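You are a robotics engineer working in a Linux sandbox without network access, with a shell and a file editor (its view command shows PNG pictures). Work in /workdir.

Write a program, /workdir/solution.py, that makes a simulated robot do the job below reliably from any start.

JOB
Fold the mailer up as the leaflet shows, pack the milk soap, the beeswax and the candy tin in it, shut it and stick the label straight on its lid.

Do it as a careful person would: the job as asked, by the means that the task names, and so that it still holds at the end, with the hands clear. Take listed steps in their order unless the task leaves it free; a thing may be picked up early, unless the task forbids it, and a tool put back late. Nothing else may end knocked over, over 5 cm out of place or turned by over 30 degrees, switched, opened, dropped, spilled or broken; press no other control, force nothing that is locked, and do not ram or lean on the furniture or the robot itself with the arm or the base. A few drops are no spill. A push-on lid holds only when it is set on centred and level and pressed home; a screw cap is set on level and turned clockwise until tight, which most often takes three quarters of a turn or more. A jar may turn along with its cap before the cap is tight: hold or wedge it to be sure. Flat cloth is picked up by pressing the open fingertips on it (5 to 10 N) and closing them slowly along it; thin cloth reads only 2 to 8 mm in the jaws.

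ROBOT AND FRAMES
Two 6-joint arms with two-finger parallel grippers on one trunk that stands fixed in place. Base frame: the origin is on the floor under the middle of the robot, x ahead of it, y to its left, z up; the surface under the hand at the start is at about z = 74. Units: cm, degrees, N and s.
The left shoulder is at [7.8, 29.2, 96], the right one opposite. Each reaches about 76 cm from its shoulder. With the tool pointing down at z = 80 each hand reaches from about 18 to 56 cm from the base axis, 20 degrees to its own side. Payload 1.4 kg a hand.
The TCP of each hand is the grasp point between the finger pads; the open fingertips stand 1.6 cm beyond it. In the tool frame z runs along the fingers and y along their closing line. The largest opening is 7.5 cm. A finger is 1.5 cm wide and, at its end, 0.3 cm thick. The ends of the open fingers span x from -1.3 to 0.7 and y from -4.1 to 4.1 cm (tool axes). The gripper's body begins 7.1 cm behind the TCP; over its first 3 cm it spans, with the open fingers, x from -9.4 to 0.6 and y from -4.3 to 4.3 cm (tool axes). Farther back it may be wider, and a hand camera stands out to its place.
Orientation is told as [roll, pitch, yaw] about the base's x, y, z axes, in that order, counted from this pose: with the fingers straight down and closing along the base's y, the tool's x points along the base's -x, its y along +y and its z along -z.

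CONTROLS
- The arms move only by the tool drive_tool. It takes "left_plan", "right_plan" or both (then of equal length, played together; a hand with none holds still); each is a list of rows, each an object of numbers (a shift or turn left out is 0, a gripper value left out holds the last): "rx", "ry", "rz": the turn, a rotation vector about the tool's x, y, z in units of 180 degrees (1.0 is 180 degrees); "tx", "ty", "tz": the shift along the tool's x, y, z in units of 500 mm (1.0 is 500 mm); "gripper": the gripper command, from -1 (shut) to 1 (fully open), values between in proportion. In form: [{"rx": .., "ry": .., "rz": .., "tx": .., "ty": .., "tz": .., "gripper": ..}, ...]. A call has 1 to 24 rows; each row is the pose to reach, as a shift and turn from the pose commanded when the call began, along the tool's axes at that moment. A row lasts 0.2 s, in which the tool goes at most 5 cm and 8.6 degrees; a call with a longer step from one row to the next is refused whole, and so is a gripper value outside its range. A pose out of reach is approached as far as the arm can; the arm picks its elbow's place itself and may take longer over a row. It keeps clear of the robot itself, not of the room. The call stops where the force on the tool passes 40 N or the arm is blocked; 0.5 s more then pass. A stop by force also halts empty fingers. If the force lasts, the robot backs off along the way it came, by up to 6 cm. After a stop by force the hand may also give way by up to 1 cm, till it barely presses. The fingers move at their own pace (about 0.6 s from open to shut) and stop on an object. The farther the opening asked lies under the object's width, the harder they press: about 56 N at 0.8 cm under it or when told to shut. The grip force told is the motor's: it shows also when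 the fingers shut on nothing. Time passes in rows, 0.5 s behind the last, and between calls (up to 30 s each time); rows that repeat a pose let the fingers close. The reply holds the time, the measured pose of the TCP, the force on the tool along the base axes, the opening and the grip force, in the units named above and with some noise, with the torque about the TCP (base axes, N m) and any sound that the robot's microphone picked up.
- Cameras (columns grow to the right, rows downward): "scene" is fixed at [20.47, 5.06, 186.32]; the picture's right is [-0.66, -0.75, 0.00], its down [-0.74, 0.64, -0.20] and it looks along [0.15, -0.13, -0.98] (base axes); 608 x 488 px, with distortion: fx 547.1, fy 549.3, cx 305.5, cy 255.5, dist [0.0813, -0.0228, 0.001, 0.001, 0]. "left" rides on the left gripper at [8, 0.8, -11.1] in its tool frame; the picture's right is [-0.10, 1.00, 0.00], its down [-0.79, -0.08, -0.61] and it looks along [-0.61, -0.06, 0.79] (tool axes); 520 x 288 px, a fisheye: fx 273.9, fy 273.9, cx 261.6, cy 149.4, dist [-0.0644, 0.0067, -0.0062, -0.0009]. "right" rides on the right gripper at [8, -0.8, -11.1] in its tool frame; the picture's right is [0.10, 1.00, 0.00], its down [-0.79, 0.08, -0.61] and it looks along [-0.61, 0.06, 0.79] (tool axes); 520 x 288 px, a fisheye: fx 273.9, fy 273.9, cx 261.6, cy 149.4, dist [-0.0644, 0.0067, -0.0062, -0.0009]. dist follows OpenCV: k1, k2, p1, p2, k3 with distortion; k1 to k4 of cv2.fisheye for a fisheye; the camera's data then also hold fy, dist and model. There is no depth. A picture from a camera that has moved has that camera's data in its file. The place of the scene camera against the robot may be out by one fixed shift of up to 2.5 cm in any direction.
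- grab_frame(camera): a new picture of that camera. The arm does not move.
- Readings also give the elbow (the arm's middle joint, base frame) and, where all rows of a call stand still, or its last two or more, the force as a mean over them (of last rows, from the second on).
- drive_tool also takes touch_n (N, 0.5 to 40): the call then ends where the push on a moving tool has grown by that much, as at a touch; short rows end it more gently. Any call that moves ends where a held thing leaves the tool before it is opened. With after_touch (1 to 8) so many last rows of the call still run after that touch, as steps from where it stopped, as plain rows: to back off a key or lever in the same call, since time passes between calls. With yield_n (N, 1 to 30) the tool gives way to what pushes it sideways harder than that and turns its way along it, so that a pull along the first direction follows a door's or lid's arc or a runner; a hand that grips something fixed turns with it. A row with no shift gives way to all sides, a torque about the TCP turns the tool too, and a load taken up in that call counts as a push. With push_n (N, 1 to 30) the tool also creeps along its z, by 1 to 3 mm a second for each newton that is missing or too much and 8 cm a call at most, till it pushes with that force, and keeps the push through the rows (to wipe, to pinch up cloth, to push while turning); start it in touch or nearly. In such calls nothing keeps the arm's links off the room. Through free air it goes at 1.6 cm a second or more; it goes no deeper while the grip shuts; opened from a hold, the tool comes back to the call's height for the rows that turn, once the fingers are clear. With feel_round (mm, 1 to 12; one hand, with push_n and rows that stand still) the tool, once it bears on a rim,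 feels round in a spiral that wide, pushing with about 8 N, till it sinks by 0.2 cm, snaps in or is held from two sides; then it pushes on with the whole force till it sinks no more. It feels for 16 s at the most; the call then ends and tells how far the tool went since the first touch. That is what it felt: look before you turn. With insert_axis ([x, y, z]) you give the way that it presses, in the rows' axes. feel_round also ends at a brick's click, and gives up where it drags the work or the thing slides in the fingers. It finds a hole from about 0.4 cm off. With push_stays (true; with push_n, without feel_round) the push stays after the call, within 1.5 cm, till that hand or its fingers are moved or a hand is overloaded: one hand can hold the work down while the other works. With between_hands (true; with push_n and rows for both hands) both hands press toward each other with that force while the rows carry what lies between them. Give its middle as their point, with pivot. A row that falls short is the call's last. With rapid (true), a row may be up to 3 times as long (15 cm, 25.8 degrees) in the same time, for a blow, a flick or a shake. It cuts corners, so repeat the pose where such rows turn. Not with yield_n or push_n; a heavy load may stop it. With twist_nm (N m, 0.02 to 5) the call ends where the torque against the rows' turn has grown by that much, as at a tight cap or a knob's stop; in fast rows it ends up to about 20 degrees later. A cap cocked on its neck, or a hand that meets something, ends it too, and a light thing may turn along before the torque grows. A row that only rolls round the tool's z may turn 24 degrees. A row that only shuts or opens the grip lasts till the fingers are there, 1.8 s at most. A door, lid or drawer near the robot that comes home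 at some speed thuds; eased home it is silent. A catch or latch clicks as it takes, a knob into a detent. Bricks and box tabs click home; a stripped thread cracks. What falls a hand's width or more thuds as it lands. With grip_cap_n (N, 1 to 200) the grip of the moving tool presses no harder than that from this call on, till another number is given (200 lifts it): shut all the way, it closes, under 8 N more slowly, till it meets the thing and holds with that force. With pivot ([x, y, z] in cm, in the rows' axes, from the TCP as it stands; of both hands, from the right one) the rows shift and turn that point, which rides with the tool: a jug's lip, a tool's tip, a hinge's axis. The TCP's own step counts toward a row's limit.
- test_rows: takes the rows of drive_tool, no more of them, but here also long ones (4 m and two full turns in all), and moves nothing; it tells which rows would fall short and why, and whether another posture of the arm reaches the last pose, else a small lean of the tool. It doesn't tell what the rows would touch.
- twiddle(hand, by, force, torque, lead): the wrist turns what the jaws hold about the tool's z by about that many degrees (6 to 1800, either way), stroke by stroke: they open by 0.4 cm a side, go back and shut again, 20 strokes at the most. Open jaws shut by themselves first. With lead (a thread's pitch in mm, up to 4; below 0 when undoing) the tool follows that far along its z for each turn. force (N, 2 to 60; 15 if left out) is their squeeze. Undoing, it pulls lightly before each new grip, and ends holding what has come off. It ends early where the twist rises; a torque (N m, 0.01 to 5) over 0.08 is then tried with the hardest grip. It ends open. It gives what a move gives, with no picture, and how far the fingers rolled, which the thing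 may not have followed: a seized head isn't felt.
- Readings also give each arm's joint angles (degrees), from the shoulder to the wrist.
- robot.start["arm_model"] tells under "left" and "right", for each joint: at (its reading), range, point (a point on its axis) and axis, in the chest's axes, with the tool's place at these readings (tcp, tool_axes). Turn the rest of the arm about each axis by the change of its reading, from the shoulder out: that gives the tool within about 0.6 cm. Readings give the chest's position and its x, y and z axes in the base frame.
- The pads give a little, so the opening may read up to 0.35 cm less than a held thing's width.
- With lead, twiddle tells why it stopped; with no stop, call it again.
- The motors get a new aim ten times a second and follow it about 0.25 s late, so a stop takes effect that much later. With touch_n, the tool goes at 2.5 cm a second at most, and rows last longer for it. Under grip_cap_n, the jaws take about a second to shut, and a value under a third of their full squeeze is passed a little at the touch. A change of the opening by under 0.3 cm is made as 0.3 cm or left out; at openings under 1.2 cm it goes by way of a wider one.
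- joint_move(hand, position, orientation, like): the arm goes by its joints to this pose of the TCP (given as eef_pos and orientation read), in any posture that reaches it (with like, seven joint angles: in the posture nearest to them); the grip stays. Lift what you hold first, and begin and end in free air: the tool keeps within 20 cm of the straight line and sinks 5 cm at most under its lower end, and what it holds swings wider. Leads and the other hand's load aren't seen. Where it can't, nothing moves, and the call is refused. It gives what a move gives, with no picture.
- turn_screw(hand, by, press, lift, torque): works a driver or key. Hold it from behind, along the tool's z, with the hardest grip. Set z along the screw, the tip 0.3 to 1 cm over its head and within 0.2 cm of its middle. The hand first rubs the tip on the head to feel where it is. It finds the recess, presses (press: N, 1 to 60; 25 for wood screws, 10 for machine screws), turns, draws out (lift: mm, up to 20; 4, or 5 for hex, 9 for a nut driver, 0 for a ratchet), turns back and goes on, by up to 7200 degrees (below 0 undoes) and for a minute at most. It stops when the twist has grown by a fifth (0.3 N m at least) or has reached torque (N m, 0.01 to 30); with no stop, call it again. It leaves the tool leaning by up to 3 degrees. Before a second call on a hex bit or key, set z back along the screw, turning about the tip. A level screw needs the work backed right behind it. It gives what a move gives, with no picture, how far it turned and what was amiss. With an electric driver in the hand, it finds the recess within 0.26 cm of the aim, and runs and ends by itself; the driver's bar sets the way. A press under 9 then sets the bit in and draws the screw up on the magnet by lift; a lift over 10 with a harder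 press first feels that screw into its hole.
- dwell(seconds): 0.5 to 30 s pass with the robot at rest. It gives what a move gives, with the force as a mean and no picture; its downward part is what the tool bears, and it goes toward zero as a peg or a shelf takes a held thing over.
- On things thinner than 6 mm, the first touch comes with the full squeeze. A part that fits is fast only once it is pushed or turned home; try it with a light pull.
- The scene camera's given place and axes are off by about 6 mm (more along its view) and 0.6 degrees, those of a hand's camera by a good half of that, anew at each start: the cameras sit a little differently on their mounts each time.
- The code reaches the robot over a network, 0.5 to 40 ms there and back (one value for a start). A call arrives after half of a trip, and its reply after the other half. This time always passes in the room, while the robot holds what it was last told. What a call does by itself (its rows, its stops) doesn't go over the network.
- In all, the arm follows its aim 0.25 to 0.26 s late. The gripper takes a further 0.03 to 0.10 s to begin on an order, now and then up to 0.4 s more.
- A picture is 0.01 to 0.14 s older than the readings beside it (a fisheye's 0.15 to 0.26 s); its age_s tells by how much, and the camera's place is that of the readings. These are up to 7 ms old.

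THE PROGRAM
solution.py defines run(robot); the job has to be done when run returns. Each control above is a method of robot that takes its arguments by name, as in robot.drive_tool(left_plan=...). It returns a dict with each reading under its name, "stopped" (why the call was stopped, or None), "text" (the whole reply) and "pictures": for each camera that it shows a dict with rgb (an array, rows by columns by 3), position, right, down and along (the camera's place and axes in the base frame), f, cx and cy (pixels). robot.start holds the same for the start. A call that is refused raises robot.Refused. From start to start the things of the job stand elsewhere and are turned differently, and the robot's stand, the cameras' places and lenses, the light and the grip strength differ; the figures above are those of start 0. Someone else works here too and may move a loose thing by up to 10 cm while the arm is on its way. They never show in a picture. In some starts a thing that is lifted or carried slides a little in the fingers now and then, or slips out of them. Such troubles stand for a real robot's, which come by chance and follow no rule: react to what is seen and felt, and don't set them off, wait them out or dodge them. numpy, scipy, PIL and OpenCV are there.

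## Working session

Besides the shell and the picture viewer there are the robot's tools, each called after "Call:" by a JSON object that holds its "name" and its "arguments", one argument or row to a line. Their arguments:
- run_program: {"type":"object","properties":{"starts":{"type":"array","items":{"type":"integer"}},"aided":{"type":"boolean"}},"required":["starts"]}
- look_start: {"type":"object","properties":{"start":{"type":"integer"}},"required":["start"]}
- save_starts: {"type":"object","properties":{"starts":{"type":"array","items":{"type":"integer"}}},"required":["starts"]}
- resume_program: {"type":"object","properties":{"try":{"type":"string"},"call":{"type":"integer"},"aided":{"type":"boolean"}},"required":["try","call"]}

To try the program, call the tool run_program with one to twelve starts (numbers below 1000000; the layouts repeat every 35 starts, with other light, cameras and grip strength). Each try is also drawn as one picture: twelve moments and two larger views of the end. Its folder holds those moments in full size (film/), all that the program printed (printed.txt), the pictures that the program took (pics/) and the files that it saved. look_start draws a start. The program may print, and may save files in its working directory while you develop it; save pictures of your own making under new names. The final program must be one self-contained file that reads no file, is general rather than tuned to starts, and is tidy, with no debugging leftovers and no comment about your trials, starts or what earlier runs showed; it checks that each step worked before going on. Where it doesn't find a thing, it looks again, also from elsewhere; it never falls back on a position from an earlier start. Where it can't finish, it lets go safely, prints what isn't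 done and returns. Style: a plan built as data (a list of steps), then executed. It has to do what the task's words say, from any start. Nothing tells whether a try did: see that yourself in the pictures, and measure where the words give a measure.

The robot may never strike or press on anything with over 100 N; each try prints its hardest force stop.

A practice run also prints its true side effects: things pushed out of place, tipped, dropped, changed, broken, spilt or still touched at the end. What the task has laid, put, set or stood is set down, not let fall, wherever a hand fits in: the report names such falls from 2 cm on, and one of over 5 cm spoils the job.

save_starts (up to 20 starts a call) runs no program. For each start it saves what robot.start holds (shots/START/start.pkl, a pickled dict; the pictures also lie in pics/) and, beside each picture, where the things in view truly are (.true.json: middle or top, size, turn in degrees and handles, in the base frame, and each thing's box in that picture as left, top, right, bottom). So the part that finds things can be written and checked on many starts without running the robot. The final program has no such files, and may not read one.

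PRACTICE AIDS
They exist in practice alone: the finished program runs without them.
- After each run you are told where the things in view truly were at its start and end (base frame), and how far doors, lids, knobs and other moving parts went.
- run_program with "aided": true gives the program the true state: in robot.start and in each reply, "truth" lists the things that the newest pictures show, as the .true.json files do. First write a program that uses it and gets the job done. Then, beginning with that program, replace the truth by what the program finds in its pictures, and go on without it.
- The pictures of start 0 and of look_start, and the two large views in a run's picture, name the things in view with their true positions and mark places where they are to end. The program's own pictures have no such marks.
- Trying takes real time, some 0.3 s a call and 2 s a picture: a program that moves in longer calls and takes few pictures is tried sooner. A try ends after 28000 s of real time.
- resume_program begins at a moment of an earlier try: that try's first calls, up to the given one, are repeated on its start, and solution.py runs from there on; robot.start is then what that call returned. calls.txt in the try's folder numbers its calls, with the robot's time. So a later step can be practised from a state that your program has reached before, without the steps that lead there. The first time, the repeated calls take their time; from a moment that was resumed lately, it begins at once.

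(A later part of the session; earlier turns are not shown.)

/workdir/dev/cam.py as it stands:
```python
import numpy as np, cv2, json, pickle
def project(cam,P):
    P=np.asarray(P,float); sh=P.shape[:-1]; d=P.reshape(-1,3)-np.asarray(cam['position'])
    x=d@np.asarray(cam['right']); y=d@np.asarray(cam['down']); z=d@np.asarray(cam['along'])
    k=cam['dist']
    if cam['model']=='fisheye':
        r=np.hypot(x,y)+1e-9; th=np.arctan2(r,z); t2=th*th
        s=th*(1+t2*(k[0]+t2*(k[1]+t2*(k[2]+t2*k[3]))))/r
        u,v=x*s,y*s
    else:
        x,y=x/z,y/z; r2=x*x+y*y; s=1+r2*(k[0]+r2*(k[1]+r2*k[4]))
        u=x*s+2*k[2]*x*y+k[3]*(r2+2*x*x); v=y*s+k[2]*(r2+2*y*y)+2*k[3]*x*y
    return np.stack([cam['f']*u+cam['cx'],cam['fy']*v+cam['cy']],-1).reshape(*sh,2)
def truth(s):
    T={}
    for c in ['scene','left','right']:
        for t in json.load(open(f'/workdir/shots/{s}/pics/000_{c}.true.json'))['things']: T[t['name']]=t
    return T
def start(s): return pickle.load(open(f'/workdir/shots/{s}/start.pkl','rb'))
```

View /workdir/dev/ortho.png

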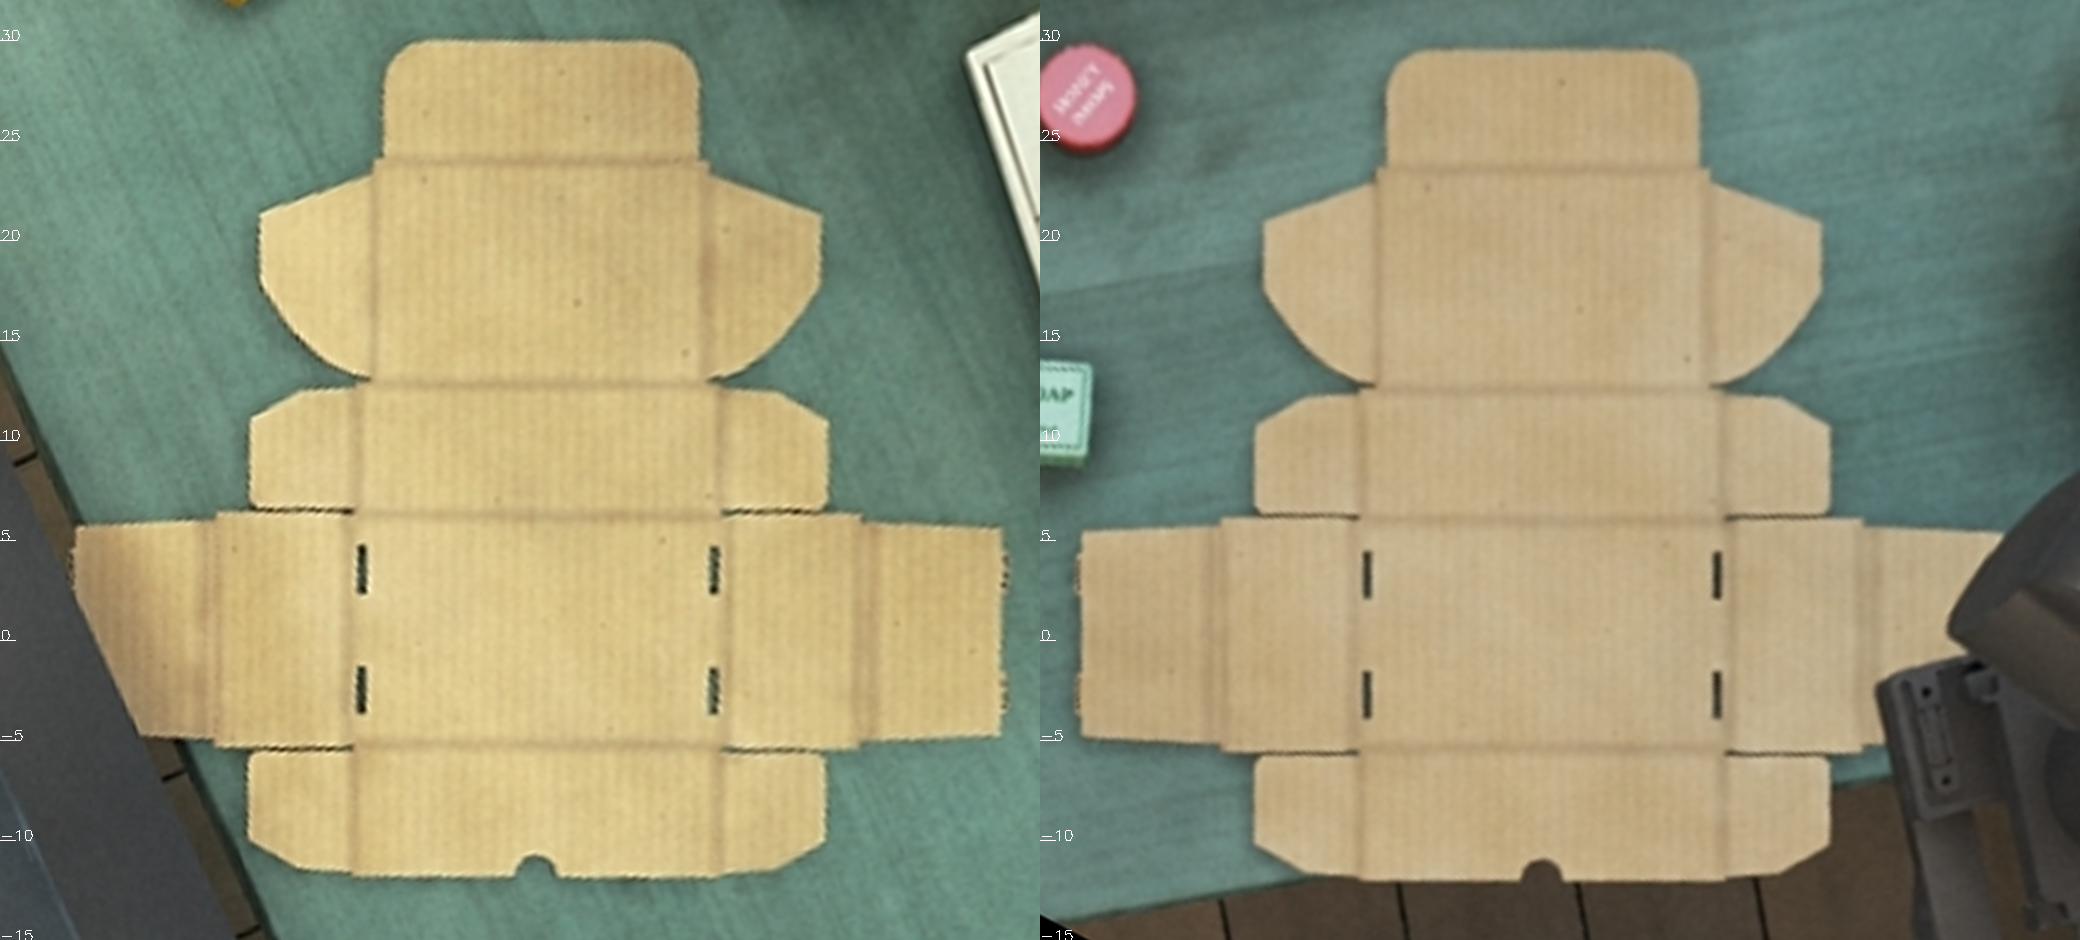

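```bash
cd /workdir
cat > dev/lib0.py <<'E'
import time, json, pickle
import numpy as np, cv2
from scipy.spatial.transform import Rotation as Rot
np.set_printoptions(precision=2, suppress=True, linewidth=200)
R0 = np.diag([-1.0, 1.0, -1.0])
def rpy(r, p, y):
    return Rot.from_euler('xyz', [r, p, y], degrees=True).as_matrix() @ R0
def unit(v):
    v = np.asarray(v, float); return v / np.linalg.norm(v)
def frame(z, x):
    z = unit(z); x = np.asarray(x, float); x = unit(x - z * (x @ z))
    return np.stack([x, np.cross(z, x), z], 1)
class Bot:
    def __init__(s, robot):
        s.r = robot; s.last = robot.start; s.cmd = {}; s.n = 0
        for h in ('left', 'right'): s.cmd[h] = s.pose(h)
    def pose(s, h):
        return np.array(s.last[h + '_eef_pos'], float), rpy(*s.last[h + '_orientation'])
    def rows(s, h, poses, g):
        p0, Ra = s.cmd[h]; out = []
        for p, R in poses:
            t = Ra.T @ (p - p0) / 50; w = Rot.from_matrix(Ra.T @ R).as_rotvec() / np.pi
            row = dict(tx=t[0], ty=t[1], tz=t[2], rx=w[0], ry=w[1], rz=w[2])
            if g is not None: row['gripper'] = g
            out.append({k: float(v) for k, v in row.items()})
        return out
    def go(s, step=3.0, turn=7.0, hold=0, g=None, opts={}, **goal):
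        n = 1
        for h, (p, R) in goal.items():
            p0, Ra = s.cmd[h]
            n = max(n, int(np.ceil(np.linalg.norm(np.array(p) - p0) / step)), int(np.ceil(np.degrees(Rot.from_matrix(Ra.T @ R).magnitude()) / turn)))
        paths = {}
        for h, (p, R) in goal.items():
            p0, Ra = s.cmd[h]; w = Rot.from_matrix(Ra.T @ R).as_rotvec()
            paths[h] = [(p0 + (np.array(p) - p0) * min(1, i / n), Ra @ Rot.from_rotvec(w * min(1, i / n)).as_matrix()) for i in range(1, n + 1 + hold)]
        return s.play(paths, g, opts)
    def play(s, paths, g=None, opts={}):
        n = len(next(iter(paths.values())))
        for i in range(0, n, 24):
            a = {h + '_plan': s.rows(h, P[i:i + 24], g.get(h) if isinstance(g, dict) else g) for h, P in paths.items()}
            s.last = s.r.drive_tool(**a, **opts); s.n += 1
            for h, P in paths.items(): s.cmd[h] = P[i:i + 24][-1]
            if s.last['stopped']:
                print('STOP', s.last['stopped'])
                for h in paths: s.cmd[h] = s.pose(h)
                break
        return s.last
    def show(s, h, tag=''):
        L = s.last
        print(tag, h, 't', L['time'], 'cmd', s.cmd[h][0], 'pos', L[h + '_eef_pos'], 'ori', L[h + '_orientation'], 'F', L[h + '_contact_force'], 'w', L[h + '_grip_width'], 'q', L[h + '_joint angles'])
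    def look(s, c):
        r = s.r.grab_frame(camera=c); s.n += 1
        return r
E
cat > dev/e1.py <<'E'
def run(robot):
    b=Bot(robot)
    print([a for a in dir(robot) if a[0]!='_'])
    t=time.time()
    r=b.go(left=([42,12,98],rpy(0,-50,0)),right=([30,-35,98],rpy(0,0,0)))
    print('dt',time.time()-t); print(r['text']); print(list(r.keys())); print(type(r['pictures']), list(r['pictures']))
    t=time.time(); r=b.look('left'); print('dt',time.time()-t); print(r['text']); print(list(r.keys()), list(r['pictures']))
    print(r.get('truth'))
    r=b.go(left=([55,8,95],rpy(0,-60,0)))
    b.show('left'); b.look('left'); 
    r=b.go(left=([55,-4,95],rpy(0,-60,0)))
    b.show('left'); b.look('left'); 
    r=b.go(left=([35,25,90],rpy(0,0,0)))
    r=b.go(left=([35,8,88],rpy(0,0,0)),right=([35,-10,90],frame([0,1,-0.3],[0,0,1])),g=-1)
    b.show('left');b.show('right');b.look('right');b.look('scene')
    r=b.go(left=([35,8,88],rpy(0,0,-80)),g=1)
    b.show('left');b.show('right');b.look('right');b.look('scene')
    print(robot.test_rows(left_plan=[dict(tx=-0.9)])['text'])
E
cat dev/lib0.py dev/e1.py > solution.py
```

```text
(no output)
```

Call:
{"name": "run_program", "arguments": {
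  "starts": [28],
  "aided": true
}}

```text
start 28: the program ran to its end; ended at 17 s after 14 calls; force stops 0; side effects: none; picture: runs/004_start28/film.png
truly, at the start (base frame, cm): mailer middle [38.9, -1.3, 74.1], turned -99.0 degrees; milk soap middle [42.3, 24.6, 75.0], turned -20.0 degrees; mailer inside top [39.3, -1.3, 74.3], turned -99.0 degrees; beeswax middle [56.7, 21.8, 74.8], turned -180.0 degrees; candy tin middle [59.3, 37.0, 74.9], turned -98.0 degrees; label middle [55.8, -31.3, 81.5], turned -74.0 degrees; mailer right inner wall middle [35.9, -20.8, 74.1], turned to 0.0 degrees (shut 90.0, open 0.0); mailer right wall top middle [36.5, -17.3, 74.1], turned to 0.0 degrees (shut 90.0, open 0.0); mailer right outer wall middle [37.0, -13.7, 74.1], turned to -0.0 degrees (shut 90.0, open 0.0); label feeder middle [59.4, -30.2, 77.7], turned -74.0 degrees; mailer right front ear middle [28.5, -11.3, 74.1], turned to -0.0 degrees (shut 90.0, open 0.0); mailer right back ear middle [45.8, -14.0, 74.1], turned to 0.0 degrees (shut 90.0, open 0.0)
truly, at the end (base frame, cm): mailer middle [38.9, -1.3, 74.1], turned -99.0 degrees; milk soap middle [42.3, 24.6, 75.0], turned -20.0 degrees; beeswax middle [56.7, 21.8, 74.8], turned -180.0 degrees; candy tin middle [59.3, 37.0, 74.9], turned -98.0 degrees; label middle [55.8, -31.3, 81.5], turned -74.0 degrees; mailer left front ear middle [32.0, 11.4, 74.1], turned to -0.0 degrees (shut 90.0, open 0.0); mailer left outer wall middle [40.8, 11.2, 74.1], turned to -0.0 degrees (shut 90.0, open 0.0); mailer front wall middle [30.1, 0.1, 74.1], turned to 0.0 degrees (shut 90.0, open 0.0); mailer left wall top middle [41.3, 14.7, 74.1], turned to 0.0 degrees (shut 90.0, open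 0.0); mailer right outer wall middle [37.0, -13.7, 74.1], turned to -0.0 degrees (shut 90.0, open 0.0); mailer right front ear middle [28.5, -11.3, 74.1], turned to -0.0 degrees (shut 90.0, open 0.0); mailer right wall top middle [36.5, -17.3, 74.1], turned to 0.0 degrees (shut 90.0, open 0.0); mailer left inner wall middle [41.8, 18.2, 74.1], turned to 0.0 degrees (shut 90.0, open 0.0); mailer left back ear middle [49.3, 8.8, 74.1], turned to 0.0 degrees (shut 90.0, open 0.0); mailer right inner wall middle [35.9, -20.8, 74.1], turned to 0.0 degrees (shut 90.0, open 0.0); mailer right back ear middle [45.8, -14.0, 74.1], turned to 0.0 degrees (shut 90.0, open 0.0)
truly, parts that move: mailer right inner wall turns from 90 (shut) to 0 (open) degrees: 0 at the start, 0 to 0 on the way, 0 at the end; mailer right wall top turns from 90 (shut) to 0 (open) degrees: 0 at the start, 0 to 0 on the way, 0 at the end; mailer right outer wall turns from 90 (shut) to 0 (open) degrees: -0 at the start, -0 to -0 on the way, -0 at the end; mailer right front ear turns from 90 (shut) to 0 (open) degrees: -0 at the start, -0 to -0 on the way, -0 at the end; mailer right back ear turns from 90 (shut) to 0 (open) degrees: 0 at the start, 0 to 0 on the way, 0 at the end; mailer left outer wall turns from 90 (shut) to 0 (open) degrees: -0 at the start, -0 to -0 on the way, -0 at the end; mailer left wall top turns from 90 (shut) to 0 (open) degrees: 0 at the start, 0 to 0 on the way, 0 at the end; mailer left inner wall turns from 90 (shut) to 0 (open) degrees: 0 at the start, 0 to 0 on the way, 0 at the end
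, 15.1, 74.1], 'now': 0.0, 'shut_open': [90.0, 0.0]}, {'name': 'mailer left back ear', 'centre': [49.3, 8.8, 74.1], 'handles': [[49.2, 10.8, 74.1]], 'moves': 'turns', 'axis': [0.99, -0.15, 0.0], 'pivot': [49.1, 6.3, 74.1], 'now': 0.0, 'shut_open': [90.0, 0.0]}, {'name': 'mailer left front ear', 'centre': [32.0, 11.4, 74.1], 'handles': [[32.6, 13.3, 74.1]], 'moves': 'turns', 'axis': [0.99, -0.15, 0.0], 'pivot': [31.4, 9.0, 74.1], 'now': -0.0, 'shut_open': [90.0, 0.0]}, {'name': 'mailer right inner wall', 'centre': [35.9, -20.8, 74.1], 'handles': [[35.6, -23.2, 74.1]], 'moves': 'turns', 'axis': [-0.99, 0.15, 0.0], 'pivot': [36.4, -17.6, 74.1], 'now': 0.0, 'shut_open': [90.0, 0.0]}, {'name': 'mailer back wall', 'centre': [47.7, -2.6, 74.1], 'moves': 'turns', 'axis': [-0.15, -0.99, 0.0], 'pivot': [44.5, -2.1, 74.1], 'now': -0.0, 'shut_open': [90.0, 0.0]}, {'name': 'mailer front wall', 'centre': [30.1, 0.1, 74.1], 'moves': 'turns', 'axis': [0.15, 0.99, 0.0], 'pivot': [33.3, -0.4, 74.1], 'now': 0.0, 'shut_open': [90.0, 0.0]}, {'name': 'mailer left lid wing', 'centre': [57.9, 6.6, 74.1], 'handles': [[59.4, 8.8, 74.1]], 'moves': 'turns', 'axis': [0.99, -0.15, 0.0], 'pivot': [57.4, 4.2, 74.1], 'now': 0.0, 'shut_open': [90.0, 0.0]}, {'name': 'mailer right wall top', 'centre': [36.5, -17.3, 74.1], 'moves': 'turns', 'axis': [-0.99, 0.15, 0.0], 'pivot': [36.5, -16.9, 74.1], 'now': 0.0, 'shut_open': [90.0, 0.0]}]
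 left t 5.5 cmd [55.  8. 95.] pos [54.49, 7.87, 95.08] ori [-0.3, -59.6, -0.1] F [-1.4, -0.6, 0.9] w 7.5 q [31.2, 24.0, 0.0, 99.9, 0.5, 116.2, 16.9]
 left t 6.8 cmd [55. -4. 95.] pos [54.92, -3.8, 95.38] ori [-0.5, -60.2, -0.2] F [-3.5, 2.6, -0.3] w 7.5 q [42.5, 40.2, 0.0, 73.2, 14.1, 125.4, 24.2]
 left t 13.6 cmd [35.  8. 88.] pos [34.94, 8.12, 88.17] ori [-0.4, -0.2, -0.2] F [-1.1, 2.2, -0.8] w 0.0 q [33.2, 30.4, 0.0, 88.4, 60.8, 89.8, 33.1]
 right t 13.6 cmd [ 35. -10.  90.] pos [35.15, -9.87, 89.58] ori [-0.6, 72.5, -90.7] F [0.3, -0.7, -0.5] w 0.0 q [5.8, 28.1, 0.0, 135.8, -1.7, 18.4, 108.9]
 left t 16.5 cmd [35.  8. 88.] pos [34.95, 8.07, 87.55] ori [-0.6, 0.6, -79.4] F [2.3, -1.5, -0.5] w 7.5 q [41.4, 31.6, 0.0, 88.2, 61.0, 89.9, -38.0]
 right t 16.5 cmd [ 35. -10.  90.] pos [35.15, -9.86, 89.6] ori [-0.4, 72.6, -90.5] F [1.6, 0.1, -0.4] w 0.0 q [5.8, 28.1, 0.0, 135.8, -1.9, 18.3, 109.0]
left hand would fall short: row 1 (row 1: joint 4 at its end (1 is at the shoulder); short by 31.7 cm and 0.0 degrees; no clear posture reaches the last pose from here)
```

```bash
cd /workdir/runs/004_start28; ls . pics film; cut -c1-900 printed.txt | head -70; cat calls.txt | cut -c1-200
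```

```text
.:
calls.txt
film
film.png
pics
printed.txt
solution.py

film:
00_0s.png
01_0s.png
02_5s.png
03_5s.png
04_14s.png
05_14s.png
06_14s.png
07_14s.png
08_17s.png
09_17s.png
10_17s.png
11_17s.png

pics:
000_left.json
000_left.png
000_right.json
000_right.png
000_scene.json
000_scene.png
002_left.json
002_left.png
005_left.json
005_left.png
007_left.json
007_left.png
011_right.json
011_right.png
012_scene.json
012_scene.png
014_right.json
014_right.png
015_scene.json
015_scene.png
['Refused', 'start']
dt 6.528357982635498
time: 3.9
left_eef_pos: [41.66, 12.18, 97.75]
left_orientation: [0.3, -49.4, -0.7]
left_contact_force: [0.5, -0.1, 0.5]
left_torque: [0.05, 0.07, -0.04]
left_grip_width: 7.5
left_gripper_force: 0.1
left_joint angles: [34.5, -0.8, 0.0, 116.4, 20.5, 115.3, 23.6]
left_elbow: [7.3, 29.09, 122.4]
right_eef_pos: [29.96, -35.18, 97.67]
right_orientation: [-0.1, 0.5, -0.1]
right_contact_force: [-0.3, -0.3, -1.9]
right_torque: [0.0, -0.01, -0.02]
right_grip_width: 7.5
right_gripper_force: 0.1
right_joint angles: [-10.2, 3.9, 0.0, 101.4, 75.2, 90.2, -10.1]
right_elbow: [9.8, -30.69, 122.3]
left joints allow a turn about the tool's z of: [150.0, -90.0]
right joints allow a turn about the tool's z of: [130.0, -110.0]
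chest position: [-0.0, -0.0, 96.0]
chest axes: [[1.0, 0.0, 0.0], [0.0, 1.0, 0.0], [0.0, 0.0, 1.0]]
['stopped', 'text', 'time', 'left_eef_pos', 'left_orientation', 'left_contact_force', 'left_torque', 'left_grip_width', 'left_gripper_force', 'left_joint angles', 'left_elbow', 'right_eef_pos', 'right_orientation', 'right_contact_force', 'right_torque', 'right_grip_width', 'right_gripper_force', 'right_joint angles', 'right_elbow', "left joints allow a turn about the tool's z of", "right joints allow a turn about the tool's z of", 'chest position', 'chest axes', 'truth', 'pictures']
<class 'dict'> []
dt 2.5683584213256836
taken
['stopped', 'text', 'taken', 'truth', 'pictures'] ['left']
[{'name': 'mailer', 'centre': [38.9, -1.3, 74.1], 'size': [18.6, 11.3, 0.3], 'yaw': -99.0, 'tilt': 0, 'foot_top_z': [74.0, 74.3]}, {'name': 'milk soap', 'centre': [42.3, 24.6, 75.0], 'size': [7.2, 4.6, 2.0], 'yaw': -20.0, 'tilt': 0, 'foot_top_z': [74.0, 76.0]}, {'name': 'mailer inside', 'top': [39.3, -1.3, 74.3], 'size': [14.2, 8.6], 'yaw': -99.0}, {'name': 'beeswax', 'centre': [56.7, 21.8, 74.8], 'size': [7.8, 3.0, 1.7], 'yaw': -180.0, 'tilt': 0, 'foot_top_z': [74.0, 75.7]}, {'name': 'candy tin', 'centre': [59.3, 37.0, 74.9], 'size': [4.9, 4.9, 1.8], 'yaw': -98.0, 'tilt': 0, 'foot_top_z': [74.0, 75.8]}, {'name': 'label', 'centre': [55.8, -31.3, 81.5], 'size': [6.0, 9.0, 0.0], 'yaw': -74.0, 'tilt': 0, 'foot_top_z': [81.4, 81.6]}, {'name': 'mailer left outer wall', 'centre': [40.8, 11.2, 74.1], 'moves': 'turns', 'axis': [0.99, -0.15, 0.0], 'pivot': [40.3, 8.0, 74.1], 'now': -0.0, 'shut_op
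 left t 5.5 cmd [55.  8. 95.] pos [54.49, 7.87, 95.08] ori [-0.3, -59.6, -0.1] F [-1.4, -0.6, 0.9] w 7.5 q [31.2, 24.0, 0.0, 99.9, 0.5, 116.2, 16.9]
 left t 6.8 cmd [55. -4. 95.] pos [54.92, -3.8, 95.38] ori [-0.5, -60.2, -0.2] F [-3.5, 2.6, -0.3] w 7.5 q [42.5, 40.2, 0.0, 73.2, 14.1, 125.4, 24.2]
 left t 13.6 cmd [35.  8. 88.] pos [34.94, 8.12, 88.17] ori [-0.4, -0.2, -0.2] F [-1.1, 2.2, -0.8] w 0.0 q [33.2, 30.4, 0.0, 88.4, 60.8, 89.8, 33.1]
 right t 13.6 cmd [ 35. -10.  90.] pos [35.15, -9.87, 89.58] ori [-0.6, 72.5, -90.7] F [0.3, -0.7, -0.5] w 0.0 q [5.8, 28.1, 0.0, 135.8, -1.7, 18.4, 108.9]
 left t 16.5 cmd [35.  8. 88.] pos [34.95, 8.07, 87.55] ori [-0.6, 0.6, -79.4] F [2.3, -1.5, -0.5] w 7.5 q [41.4, 31.6, 0.0, 88.2, 61.0, 89.9, -38.0]
 right t 16.5 cmd [ 35. -10.  90.] pos [35.15, -9.86, 89.6] ori [-0.4, 72.6, -90.5] F [1.6, 0.1, -0.4] w 0.0 q [5.8, 28.1, 0.0, 135.8, -1.9, 18.3, 109.0]
left hand would fall short: row 1 (row 1: joint 4 at its end (1 is at the shoulder); short by 31.7 cm and 0.0 degrees; no clear posture reaches the last pose from here)
1 3.9 s drive_tool
2 3.9 s grab_frame
3 5.5 s drive_tool
4 5.5 s grab_frame
5 6.8 s drive_tool
6 6.8 s grab_frame
7 9.7 s drive_tool
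8 13.6 s drive_tool
9 13.6 s grab_frame
10 13.6 s grab_frame
11 16.5 s drive_tool
12 16.5 s grab_frame
13 16.6 s grab_frame
14 16.6 s test_rows
```

View /workdir/runs/004_start28/film.png

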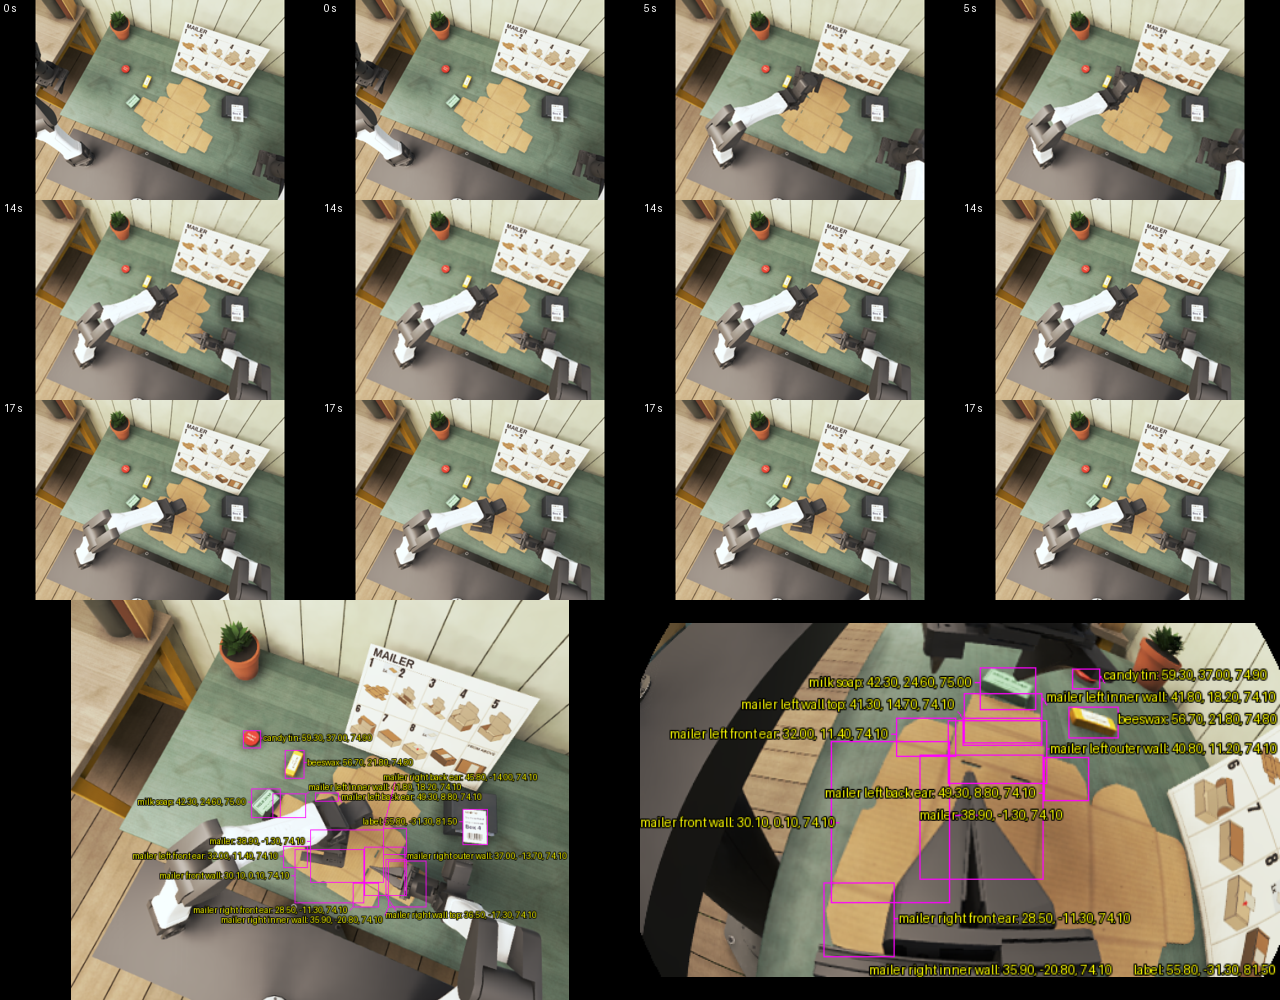

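```bash
cd /workdir; cat > dev/mont.py <<'E'
import sys,cv2,numpy as np,glob,os
# mont.py run out cols scale names...
run,cols,sc=sys.argv[1],int(sys.argv[2]),float(sys.argv[3])
d=sorted(glob.glob(f'/workdir/runs/{run}*'))[-1]
fs=[]
for n in sys.argv[4:]:
    if ':' in n:
        a,b=n.split(':'); cam=''
        if ',' in b: b,cam=b.split(',')
        fs+=[f for f in sorted(glob.glob(d+f'/pics/*{cam}.png')) if int(a)<=int(os.path.basename(f).split('_')[0])<=int(b)]
    else: fs+=sorted(glob.glob(d+f'/pics/{n}*.png')) or sorted(glob.glob(d+f'/{n}*.png'))
ims=[]
for f in fs:
    i=cv2.imread(f); i=cv2.resize(i,None,fx=sc,fy=sc,interpolation=cv2.INTER_CUBIC if sc>1 else cv2.INTER_AREA)
    cv2.putText(i,os.path.basename(f)[:-4],(4,16),0,.55,(0,255,255),2); ims.append(i)
rows=[]
for k in range(0,len(ims),cols):
    r=ims[k:k+cols]; H=max(i.shape[0] for i in r)
    rows.append(np.hstack([np.pad(i,((0,H-i.shape[0]),(0,0),(0,0))) for i in r]))
W=max(r.shape[1] for r in rows)
cv2.imwrite('/workdir/dev/v.jpg',np.vstack([np.pad(r,((0,0),(0,W-r.shape[1]),(0,0))) for r in rows]),[1,90])
E
python3 dev/mont.py 004 2 1.8 002 005 007 011 014
```

```text
(no output)
```

View /workdir/dev/v.jpg

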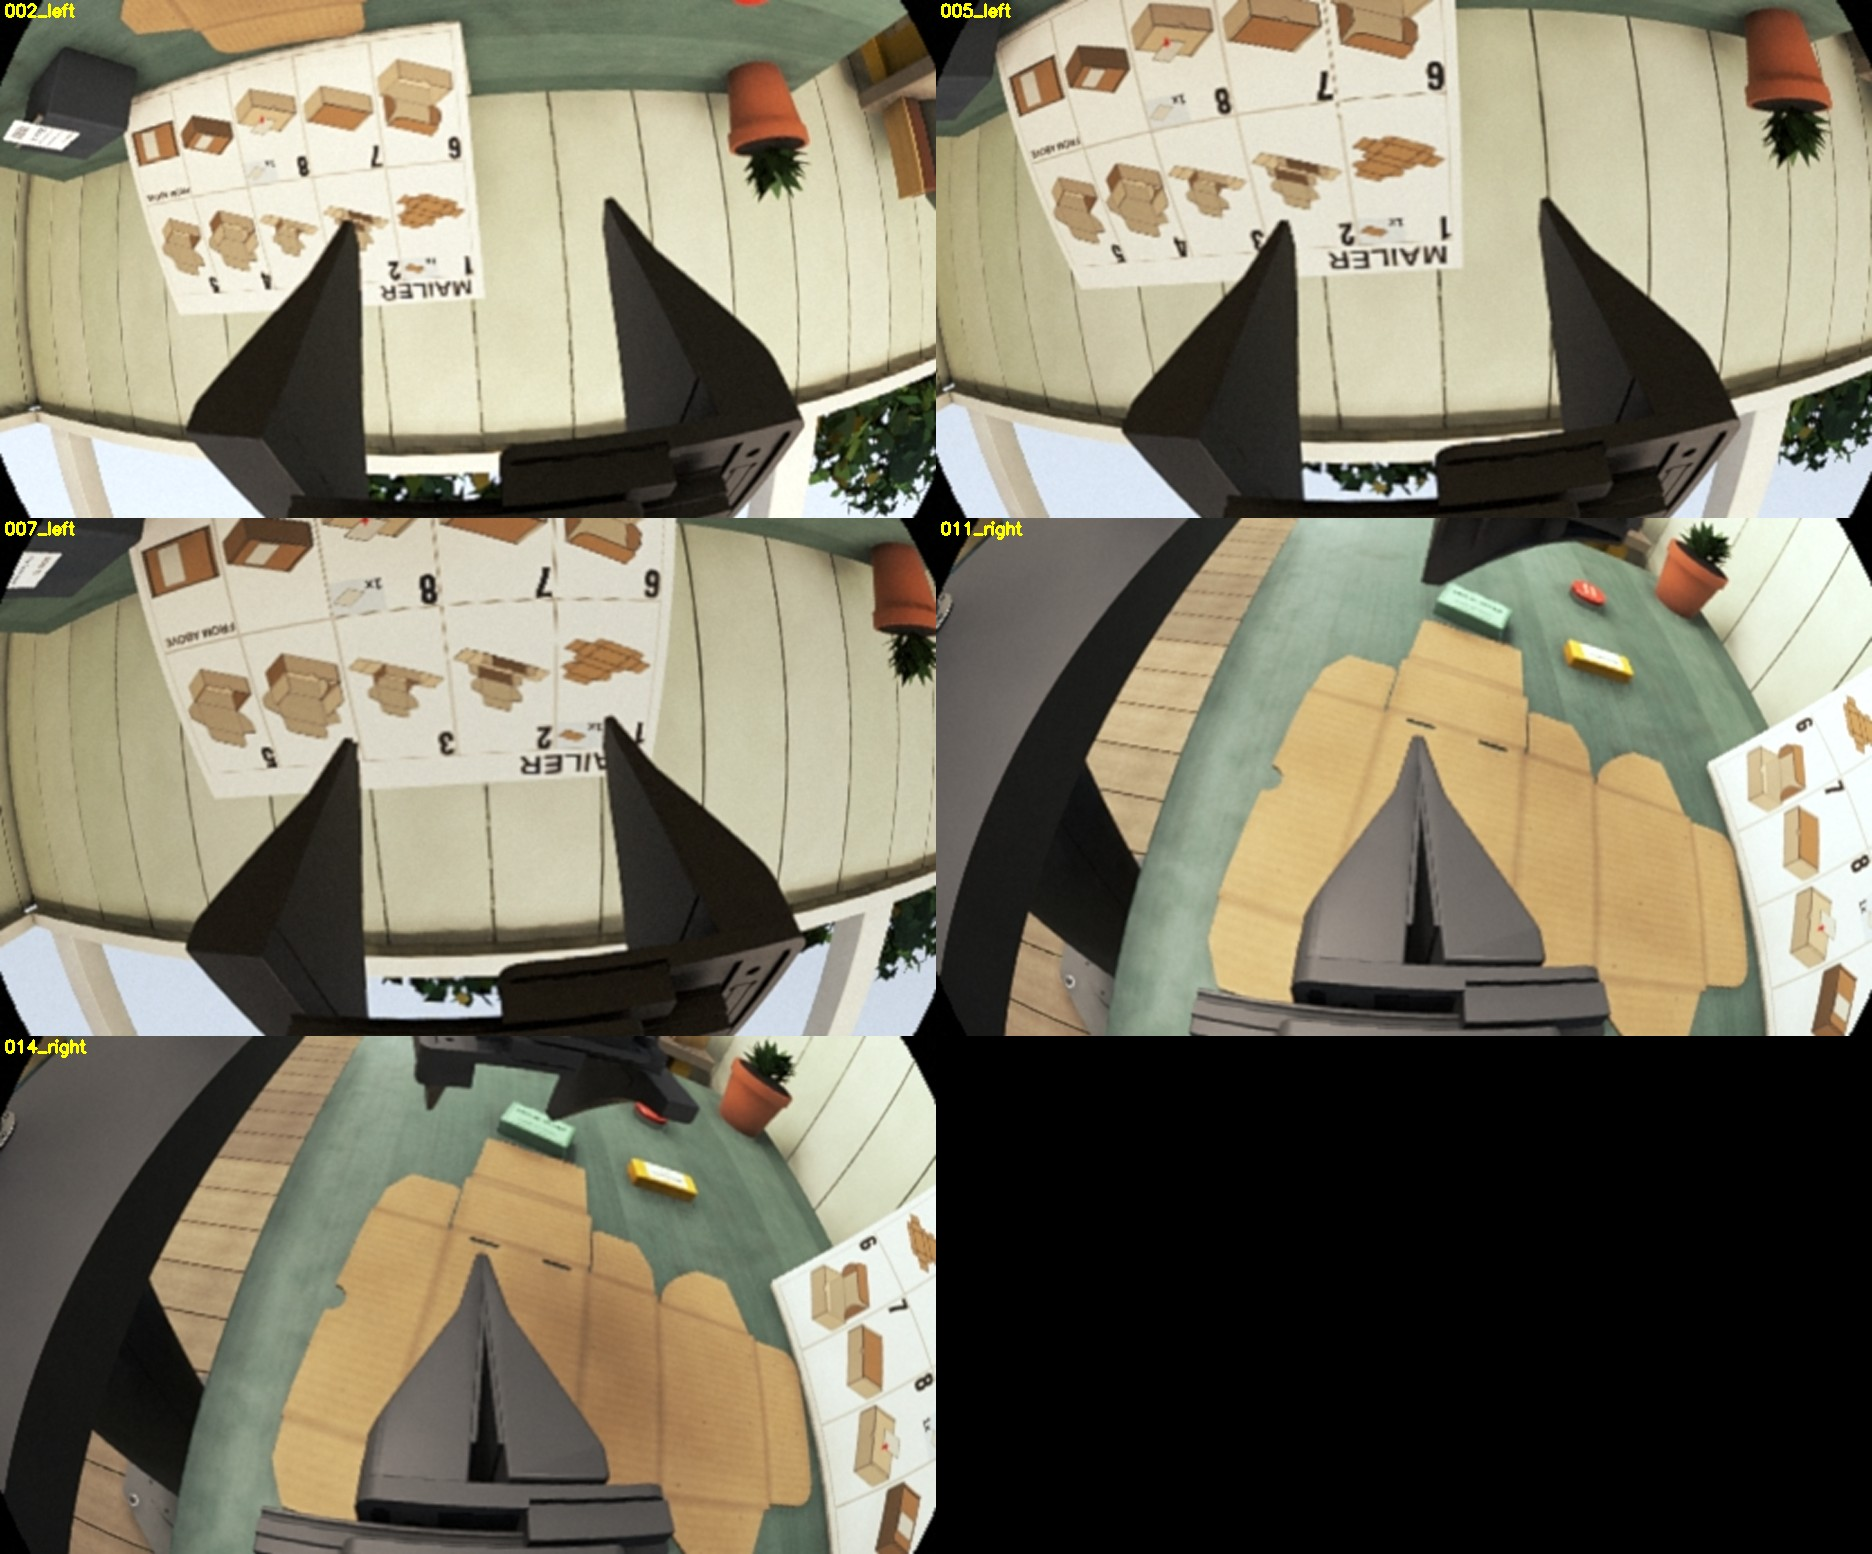

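```bash
cd /workdir; cat > dev/e2.py <<'E'
def run(robot):
    b=Bot(robot)
    log=[]
    def snap(c):
        r=b.look(c); log.append((b.n,{k:v for k,v in b.last.items() if k not in('pictures','truth')},r['pictures'][c]))
    # right camera looks along +y at the left gripper
    Rr=frame([0.0,0.5,-0.87],[0,-0.87,-0.5])
    b.go(left=([35,20,104],rpy(0,0,0)),right=([35,-12,100],rpy(0,0,0)),g={'left':-1,'right':1})
    b.go(right=([35,-12,100],rpy(0,0,80)))
    b.go(right=([35,-5,99],rpy(45,0,0)@rpy(0,0,90)@R0@R0 if False else frame([0,0.7,-0.71],[0,-0.71,-0.7])),left=([33,12,94],rpy(0,0,0)),hold=2)
    b.show('left');b.show('right');snap('right')
    b.go(left=([33,8,93],rpy(0,0,0)),hold=2)
    b.show('left');b.show('right');snap('right')
    b.go(left=([36,8,93],rpy(0,0,80)),hold=2)
    b.show('left');b.show('right');snap('right')
    b.go(left=([36,8,93],rpy(0,0,80)),hold=4,g=1)
    b.show('left');b.show('right');snap('right')
    b.go(left=([33,22,93],rpy(0,0,0)),hold=2)
    b.show('left');b.show('right');snap('right')
    b.go(left=([33,22,93],rpy(0,0,80)),hold=2)
    b.show('left');b.show('right');snap('right')
    b.go(right=([30,-35,100],rpy(0,0,0)))
    b.go(left=([50,10,125],frame([1,0,0],[0,-1,0])),hold=2)
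    b.show('left');snap('scene')
    b.go(left=([50,10,125],frame([1,0,0],[0,0,-1])),hold=2)
    b.show('left');snap('scene')
    b.go(left=([50,10,125],frame([1,0,0],[0,0,-1])),hold=4,g=-1)
    b.show('left');snap('scene')
    pickle.dump(log,open('log.pkl','wb'))
E
cat dev/lib0.py dev/e2.py > solution.py
```

```text
(no output)
```

Call:
{"name": "run_program", "arguments": {
  "starts": [28]
}}

```text
start 28: the program ran to its end; ended at 34 s after 21 calls; force stops 0; side effects: none; picture: runs/005_start28/film.png
truly, at the start (base frame, cm): mailer middle [38.9, -1.3, 74.1], turned -99.0 degrees; milk soap middle [42.3, 24.6, 75.0], turned -20.0 degrees; mailer inside top [39.3, -1.3, 74.3], turned -99.0 degrees; beeswax middle [56.7, 21.8, 74.8], turned -180.0 degrees; candy tin middle [59.3, 37.0, 74.9], turned -98.0 degrees; label middle [55.8, -31.3, 81.5], turned -74.0 degrees; mailer right inner wall middle [35.9, -20.8, 74.1], turned to 0.0 degrees (shut 90.0, open 0.0); mailer right wall top middle [36.5, -17.3, 74.1], turned to 0.0 degrees (shut 90.0, open 0.0); mailer right outer wall middle [37.0, -13.7, 74.1], turned to -0.0 degrees (shut 90.0, open 0.0); label feeder middle [59.4, -30.2, 77.7], turned -74.0 degrees; mailer right front ear middle [28.5, -11.3, 74.1], turned to -0.0 degrees (shut 90.0, open 0.0); mailer right back ear middle [45.8, -14.0, 74.1], turned to 0.0 degrees (shut 90.0, open 0.0)
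truly, at the end (base frame, cm): mailer middle [38.9, -1.3, 74.1], turned -99.0 degrees; milk soap middle [42.3, 24.6, 75.0], turned -20.0 degrees; mailer inside top [39.3, -1.3, 74.3], turned -99.0 degrees; beeswax middle [56.7, 21.8, 74.8], turned -180.0 degrees; candy tin middle [59.3, 37.0, 74.9], turned -98.0 degrees; label middle [55.8, -31.3, 81.5], turned -74.0 degrees; mailer right inner wall middle [35.9, -20.8, 74.1], turned to 0.0 degrees (shut 90.0, open 0.0); mailer right wall top middle [36.5, -17.3, 74.1], turned to 0.0 degrees (shut 90.0, open 0.0); mailer right outer wall middle [37.0, -13.7, 74.1], turned to -0.0 degrees (shut 90.0, open 0.0); mailer right front ear middle [28.5, -11.3, 74.1], turned to -0.0 degrees (shut 90.0, open 0.0); label feeder middle [59.4, -30.2, 77.7], turned -74.0 degrees; mailer right back ear middle [45.8, -14.0, 74.1], turned to 0.0 degrees (shut 90.0, open 0.0); mailer right lid wing middle [54.8, -14.4, 74.1], turned to 0.0 degrees (shut 90.0, open 0.0)
truly, parts that move: mailer right inner wall turns from 90 (shut) to 0 (open) degrees: 0 at the start, 0 to 0 on the way, 0 at the end; mailer right wall top turns from 90 (shut) to 0 (open) degrees: 0 at the start, 0 to 0 on the way, 0 at the end; mailer right outer wall turns from 90 (shut) to 0 (open) degrees: -0 at the start, -0 to -0 on the way, -0 at the end; mailer right front ear turns from 90 (shut) to 0 (open) degrees: -0 at the start, -0 to -0 on the way, -0 at the end; mailer right back ear turns from 90 (shut) to 0 (open) degrees: 0 at the start, 0 to 0 on the way, 0 at the end; mailer front wall turns from 90 (shut) to 0 (open) degrees: 0 at the start, 0 to 0 on the way, 0 at the end; mailer left inner wall turns from 90 (shut) to 0 (open) degrees: 0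 at the start, 0 to 0 on the way, 0 at the end; mailer back wall turns from 90 (shut) to 0 (open) degrees: -0 at the start, -0 to -0 on the way, -0 at the end
 left t 8.2 cmd [33. 12. 94.] pos [32.16, 16.8, 92.91] ori [-0.5, -0.5, -0.2] F [-0.7, 1.4, 0.8] w 0.0 q [23.3, 13.7, 0.0, 100.8, 64.9, 89.8, 23.0]
 right t 8.2 cmd [35. -5. 99.] pos [34.43, -7.27, 98.43] ori [0.8, -44.0, 89.1] F [2.2, 1.0, 0.9] w 7.5 q [26.7, 4.1, 0.0, 104.4, 48.3, 51.5, -54.6]
 left t 9.5 cmd [33.  8. 93.] pos [31.9, 13.0, 91.89] ori [-0.1, 0.3, -0.2] F [-0.5, 0.8, -0.8] w 0.0 q [29.2, 18.0, 0.0, 97.7, 64.5, 89.8, 29.0]
 right t 9.5 cmd [35. -5. 99.] pos [34.43, -7.27, 98.43] ori [0.8, -44.0, 89.1] F [2.1, 0.6, 0.7] w 7.5 q [26.6, 4.1, 0.0, 104.4, 48.3, 51.5, -54.6]
 left t 12.8 cmd [36.  8. 93.] pos [35.23, 12.69, 91.42] ori [0.2, -0.2, 79.8] F [1.7, -0.6, -0.5] w 0.0 q [23.5, 13.9, 0.0, 104.0, 62.4, 90.1, 103.3]
 right t 12.8 cmd [35. -5. 99.] pos [34.43, -7.28, 98.42] ori [0.8, -44.0, 89.1] F [1.4, 0.8, 0.5] w 7.5 q [26.6, 4.1, 0.0, 104.4, 48.3, 51.5, -54.6]
 left t 14.9 cmd [36.  8. 93.] pos [35.18, 12.69, 91.48] ori [0.3, -0.2, 79.9] F [0.5, -0.1, -0.4] w 7.5 q [23.5, 13.8, 0.0, 104.0, 62.6, 90.2, 103.4]
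 right t 14.9 cmd [35. -5. 99.] pos [34.42, -7.28, 98.42] ori [0.8, -44.0, 89.1] F [1.7, 0.2, 1.2] w 7.5 q [26.6, 4.1, 0.0, 104.4, 48.3, 51.5, -54.6]
 left t 18.3 cmd [33. 22. 93.] pos [32.3, 26.59, 91.6] ori [0.1, 0.0, 0.3] F [1.0, -0.5, -0.5] w 7.5 q [6.4, 9.8, 0.0, 108.6, 61.6, 90.1, 6.7]
 right t 18.3 cmd [35. -5. 99.] pos [34.42, -7.29, 98.42] ori [0.8, -44.0, 89.1] F [2.0, 0.8, 0.3] w 7.5 q [26.6, 4.1, 0.0, 104.4, 48.3, 51.5, -54.6]
 left t 21.6 cmd [33. 22. 93.] pos [32.22, 26.61, 91.7] ori [0.0, -0.1, 79.4] F [0.5, -0.6, -0.2] w 7.5 q [-2.0, 1.5, 0.0, 117.5, 60.9, 90.1, 77.5]
 right t 21.6 cmd [35. -5. 99.] pos [34.42, -7.29, 98.41] ori [0.8, -44.0, 89.1] F [0.9, 1.0, 0.7] w 7.5 q [26.6, 4.1, 0.0, 104.5, 48.3, 51.5, -54.6]
 left t 28.6 cmd [ 50.  10. 125.] pos [48.97, 14.61, 123.31] ori [-89.7, 0.1, 90.0] F [-0.3, -0.5, -0.6] w 7.5 q [22.7, -13.2, 0.0, 113.0, -9.5, 112.6, 90.2]
 left t 32.2 cmd [ 50.  10. 125.] pos [48.92, 14.73, 123.74] ori [-152.7, -89.9, 152.5] F [-0.8, 0.9, -1.3] w 7.5 q [30.1, -7.7, 0.0, 97.9, -0.3, 119.9, 0.0]
 left t 34.1 cmd [ 50.  10. 125.] pos [48.92, 14.72, 123.75] ori [-142.5, -89.8, 142.2] F [-0.6, 1.1, -1.9] w 0.0 q [30.1, -7.7, 0.0, 97.9, -0.3, 119.9, 0.0]
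```

```bash
cd /workdir; ls runs/005*/ runs/005*/pics | tr '\n' ' '; python3 dev/mont.py 005 3 1.3 1:30
```

```text
runs/005_start28/: calls.txt film film.png log.pkl pics printed.txt solution.py  runs/005_start28/pics: 000_left.json 000_left.png 000_right.json 000_right.png 000_scene.json 000_scene.png 005_right.json 005_right.png 007_right.json 007_right.png 010_right.json 010_right.png 012_right.json 012_right.png 015_right.json 015_right.png 017_right.json 017_right.png 021_scene.json 021_scene.png 023_scene.json 023_scene.png 025_scene.json 025_scene.png 
```

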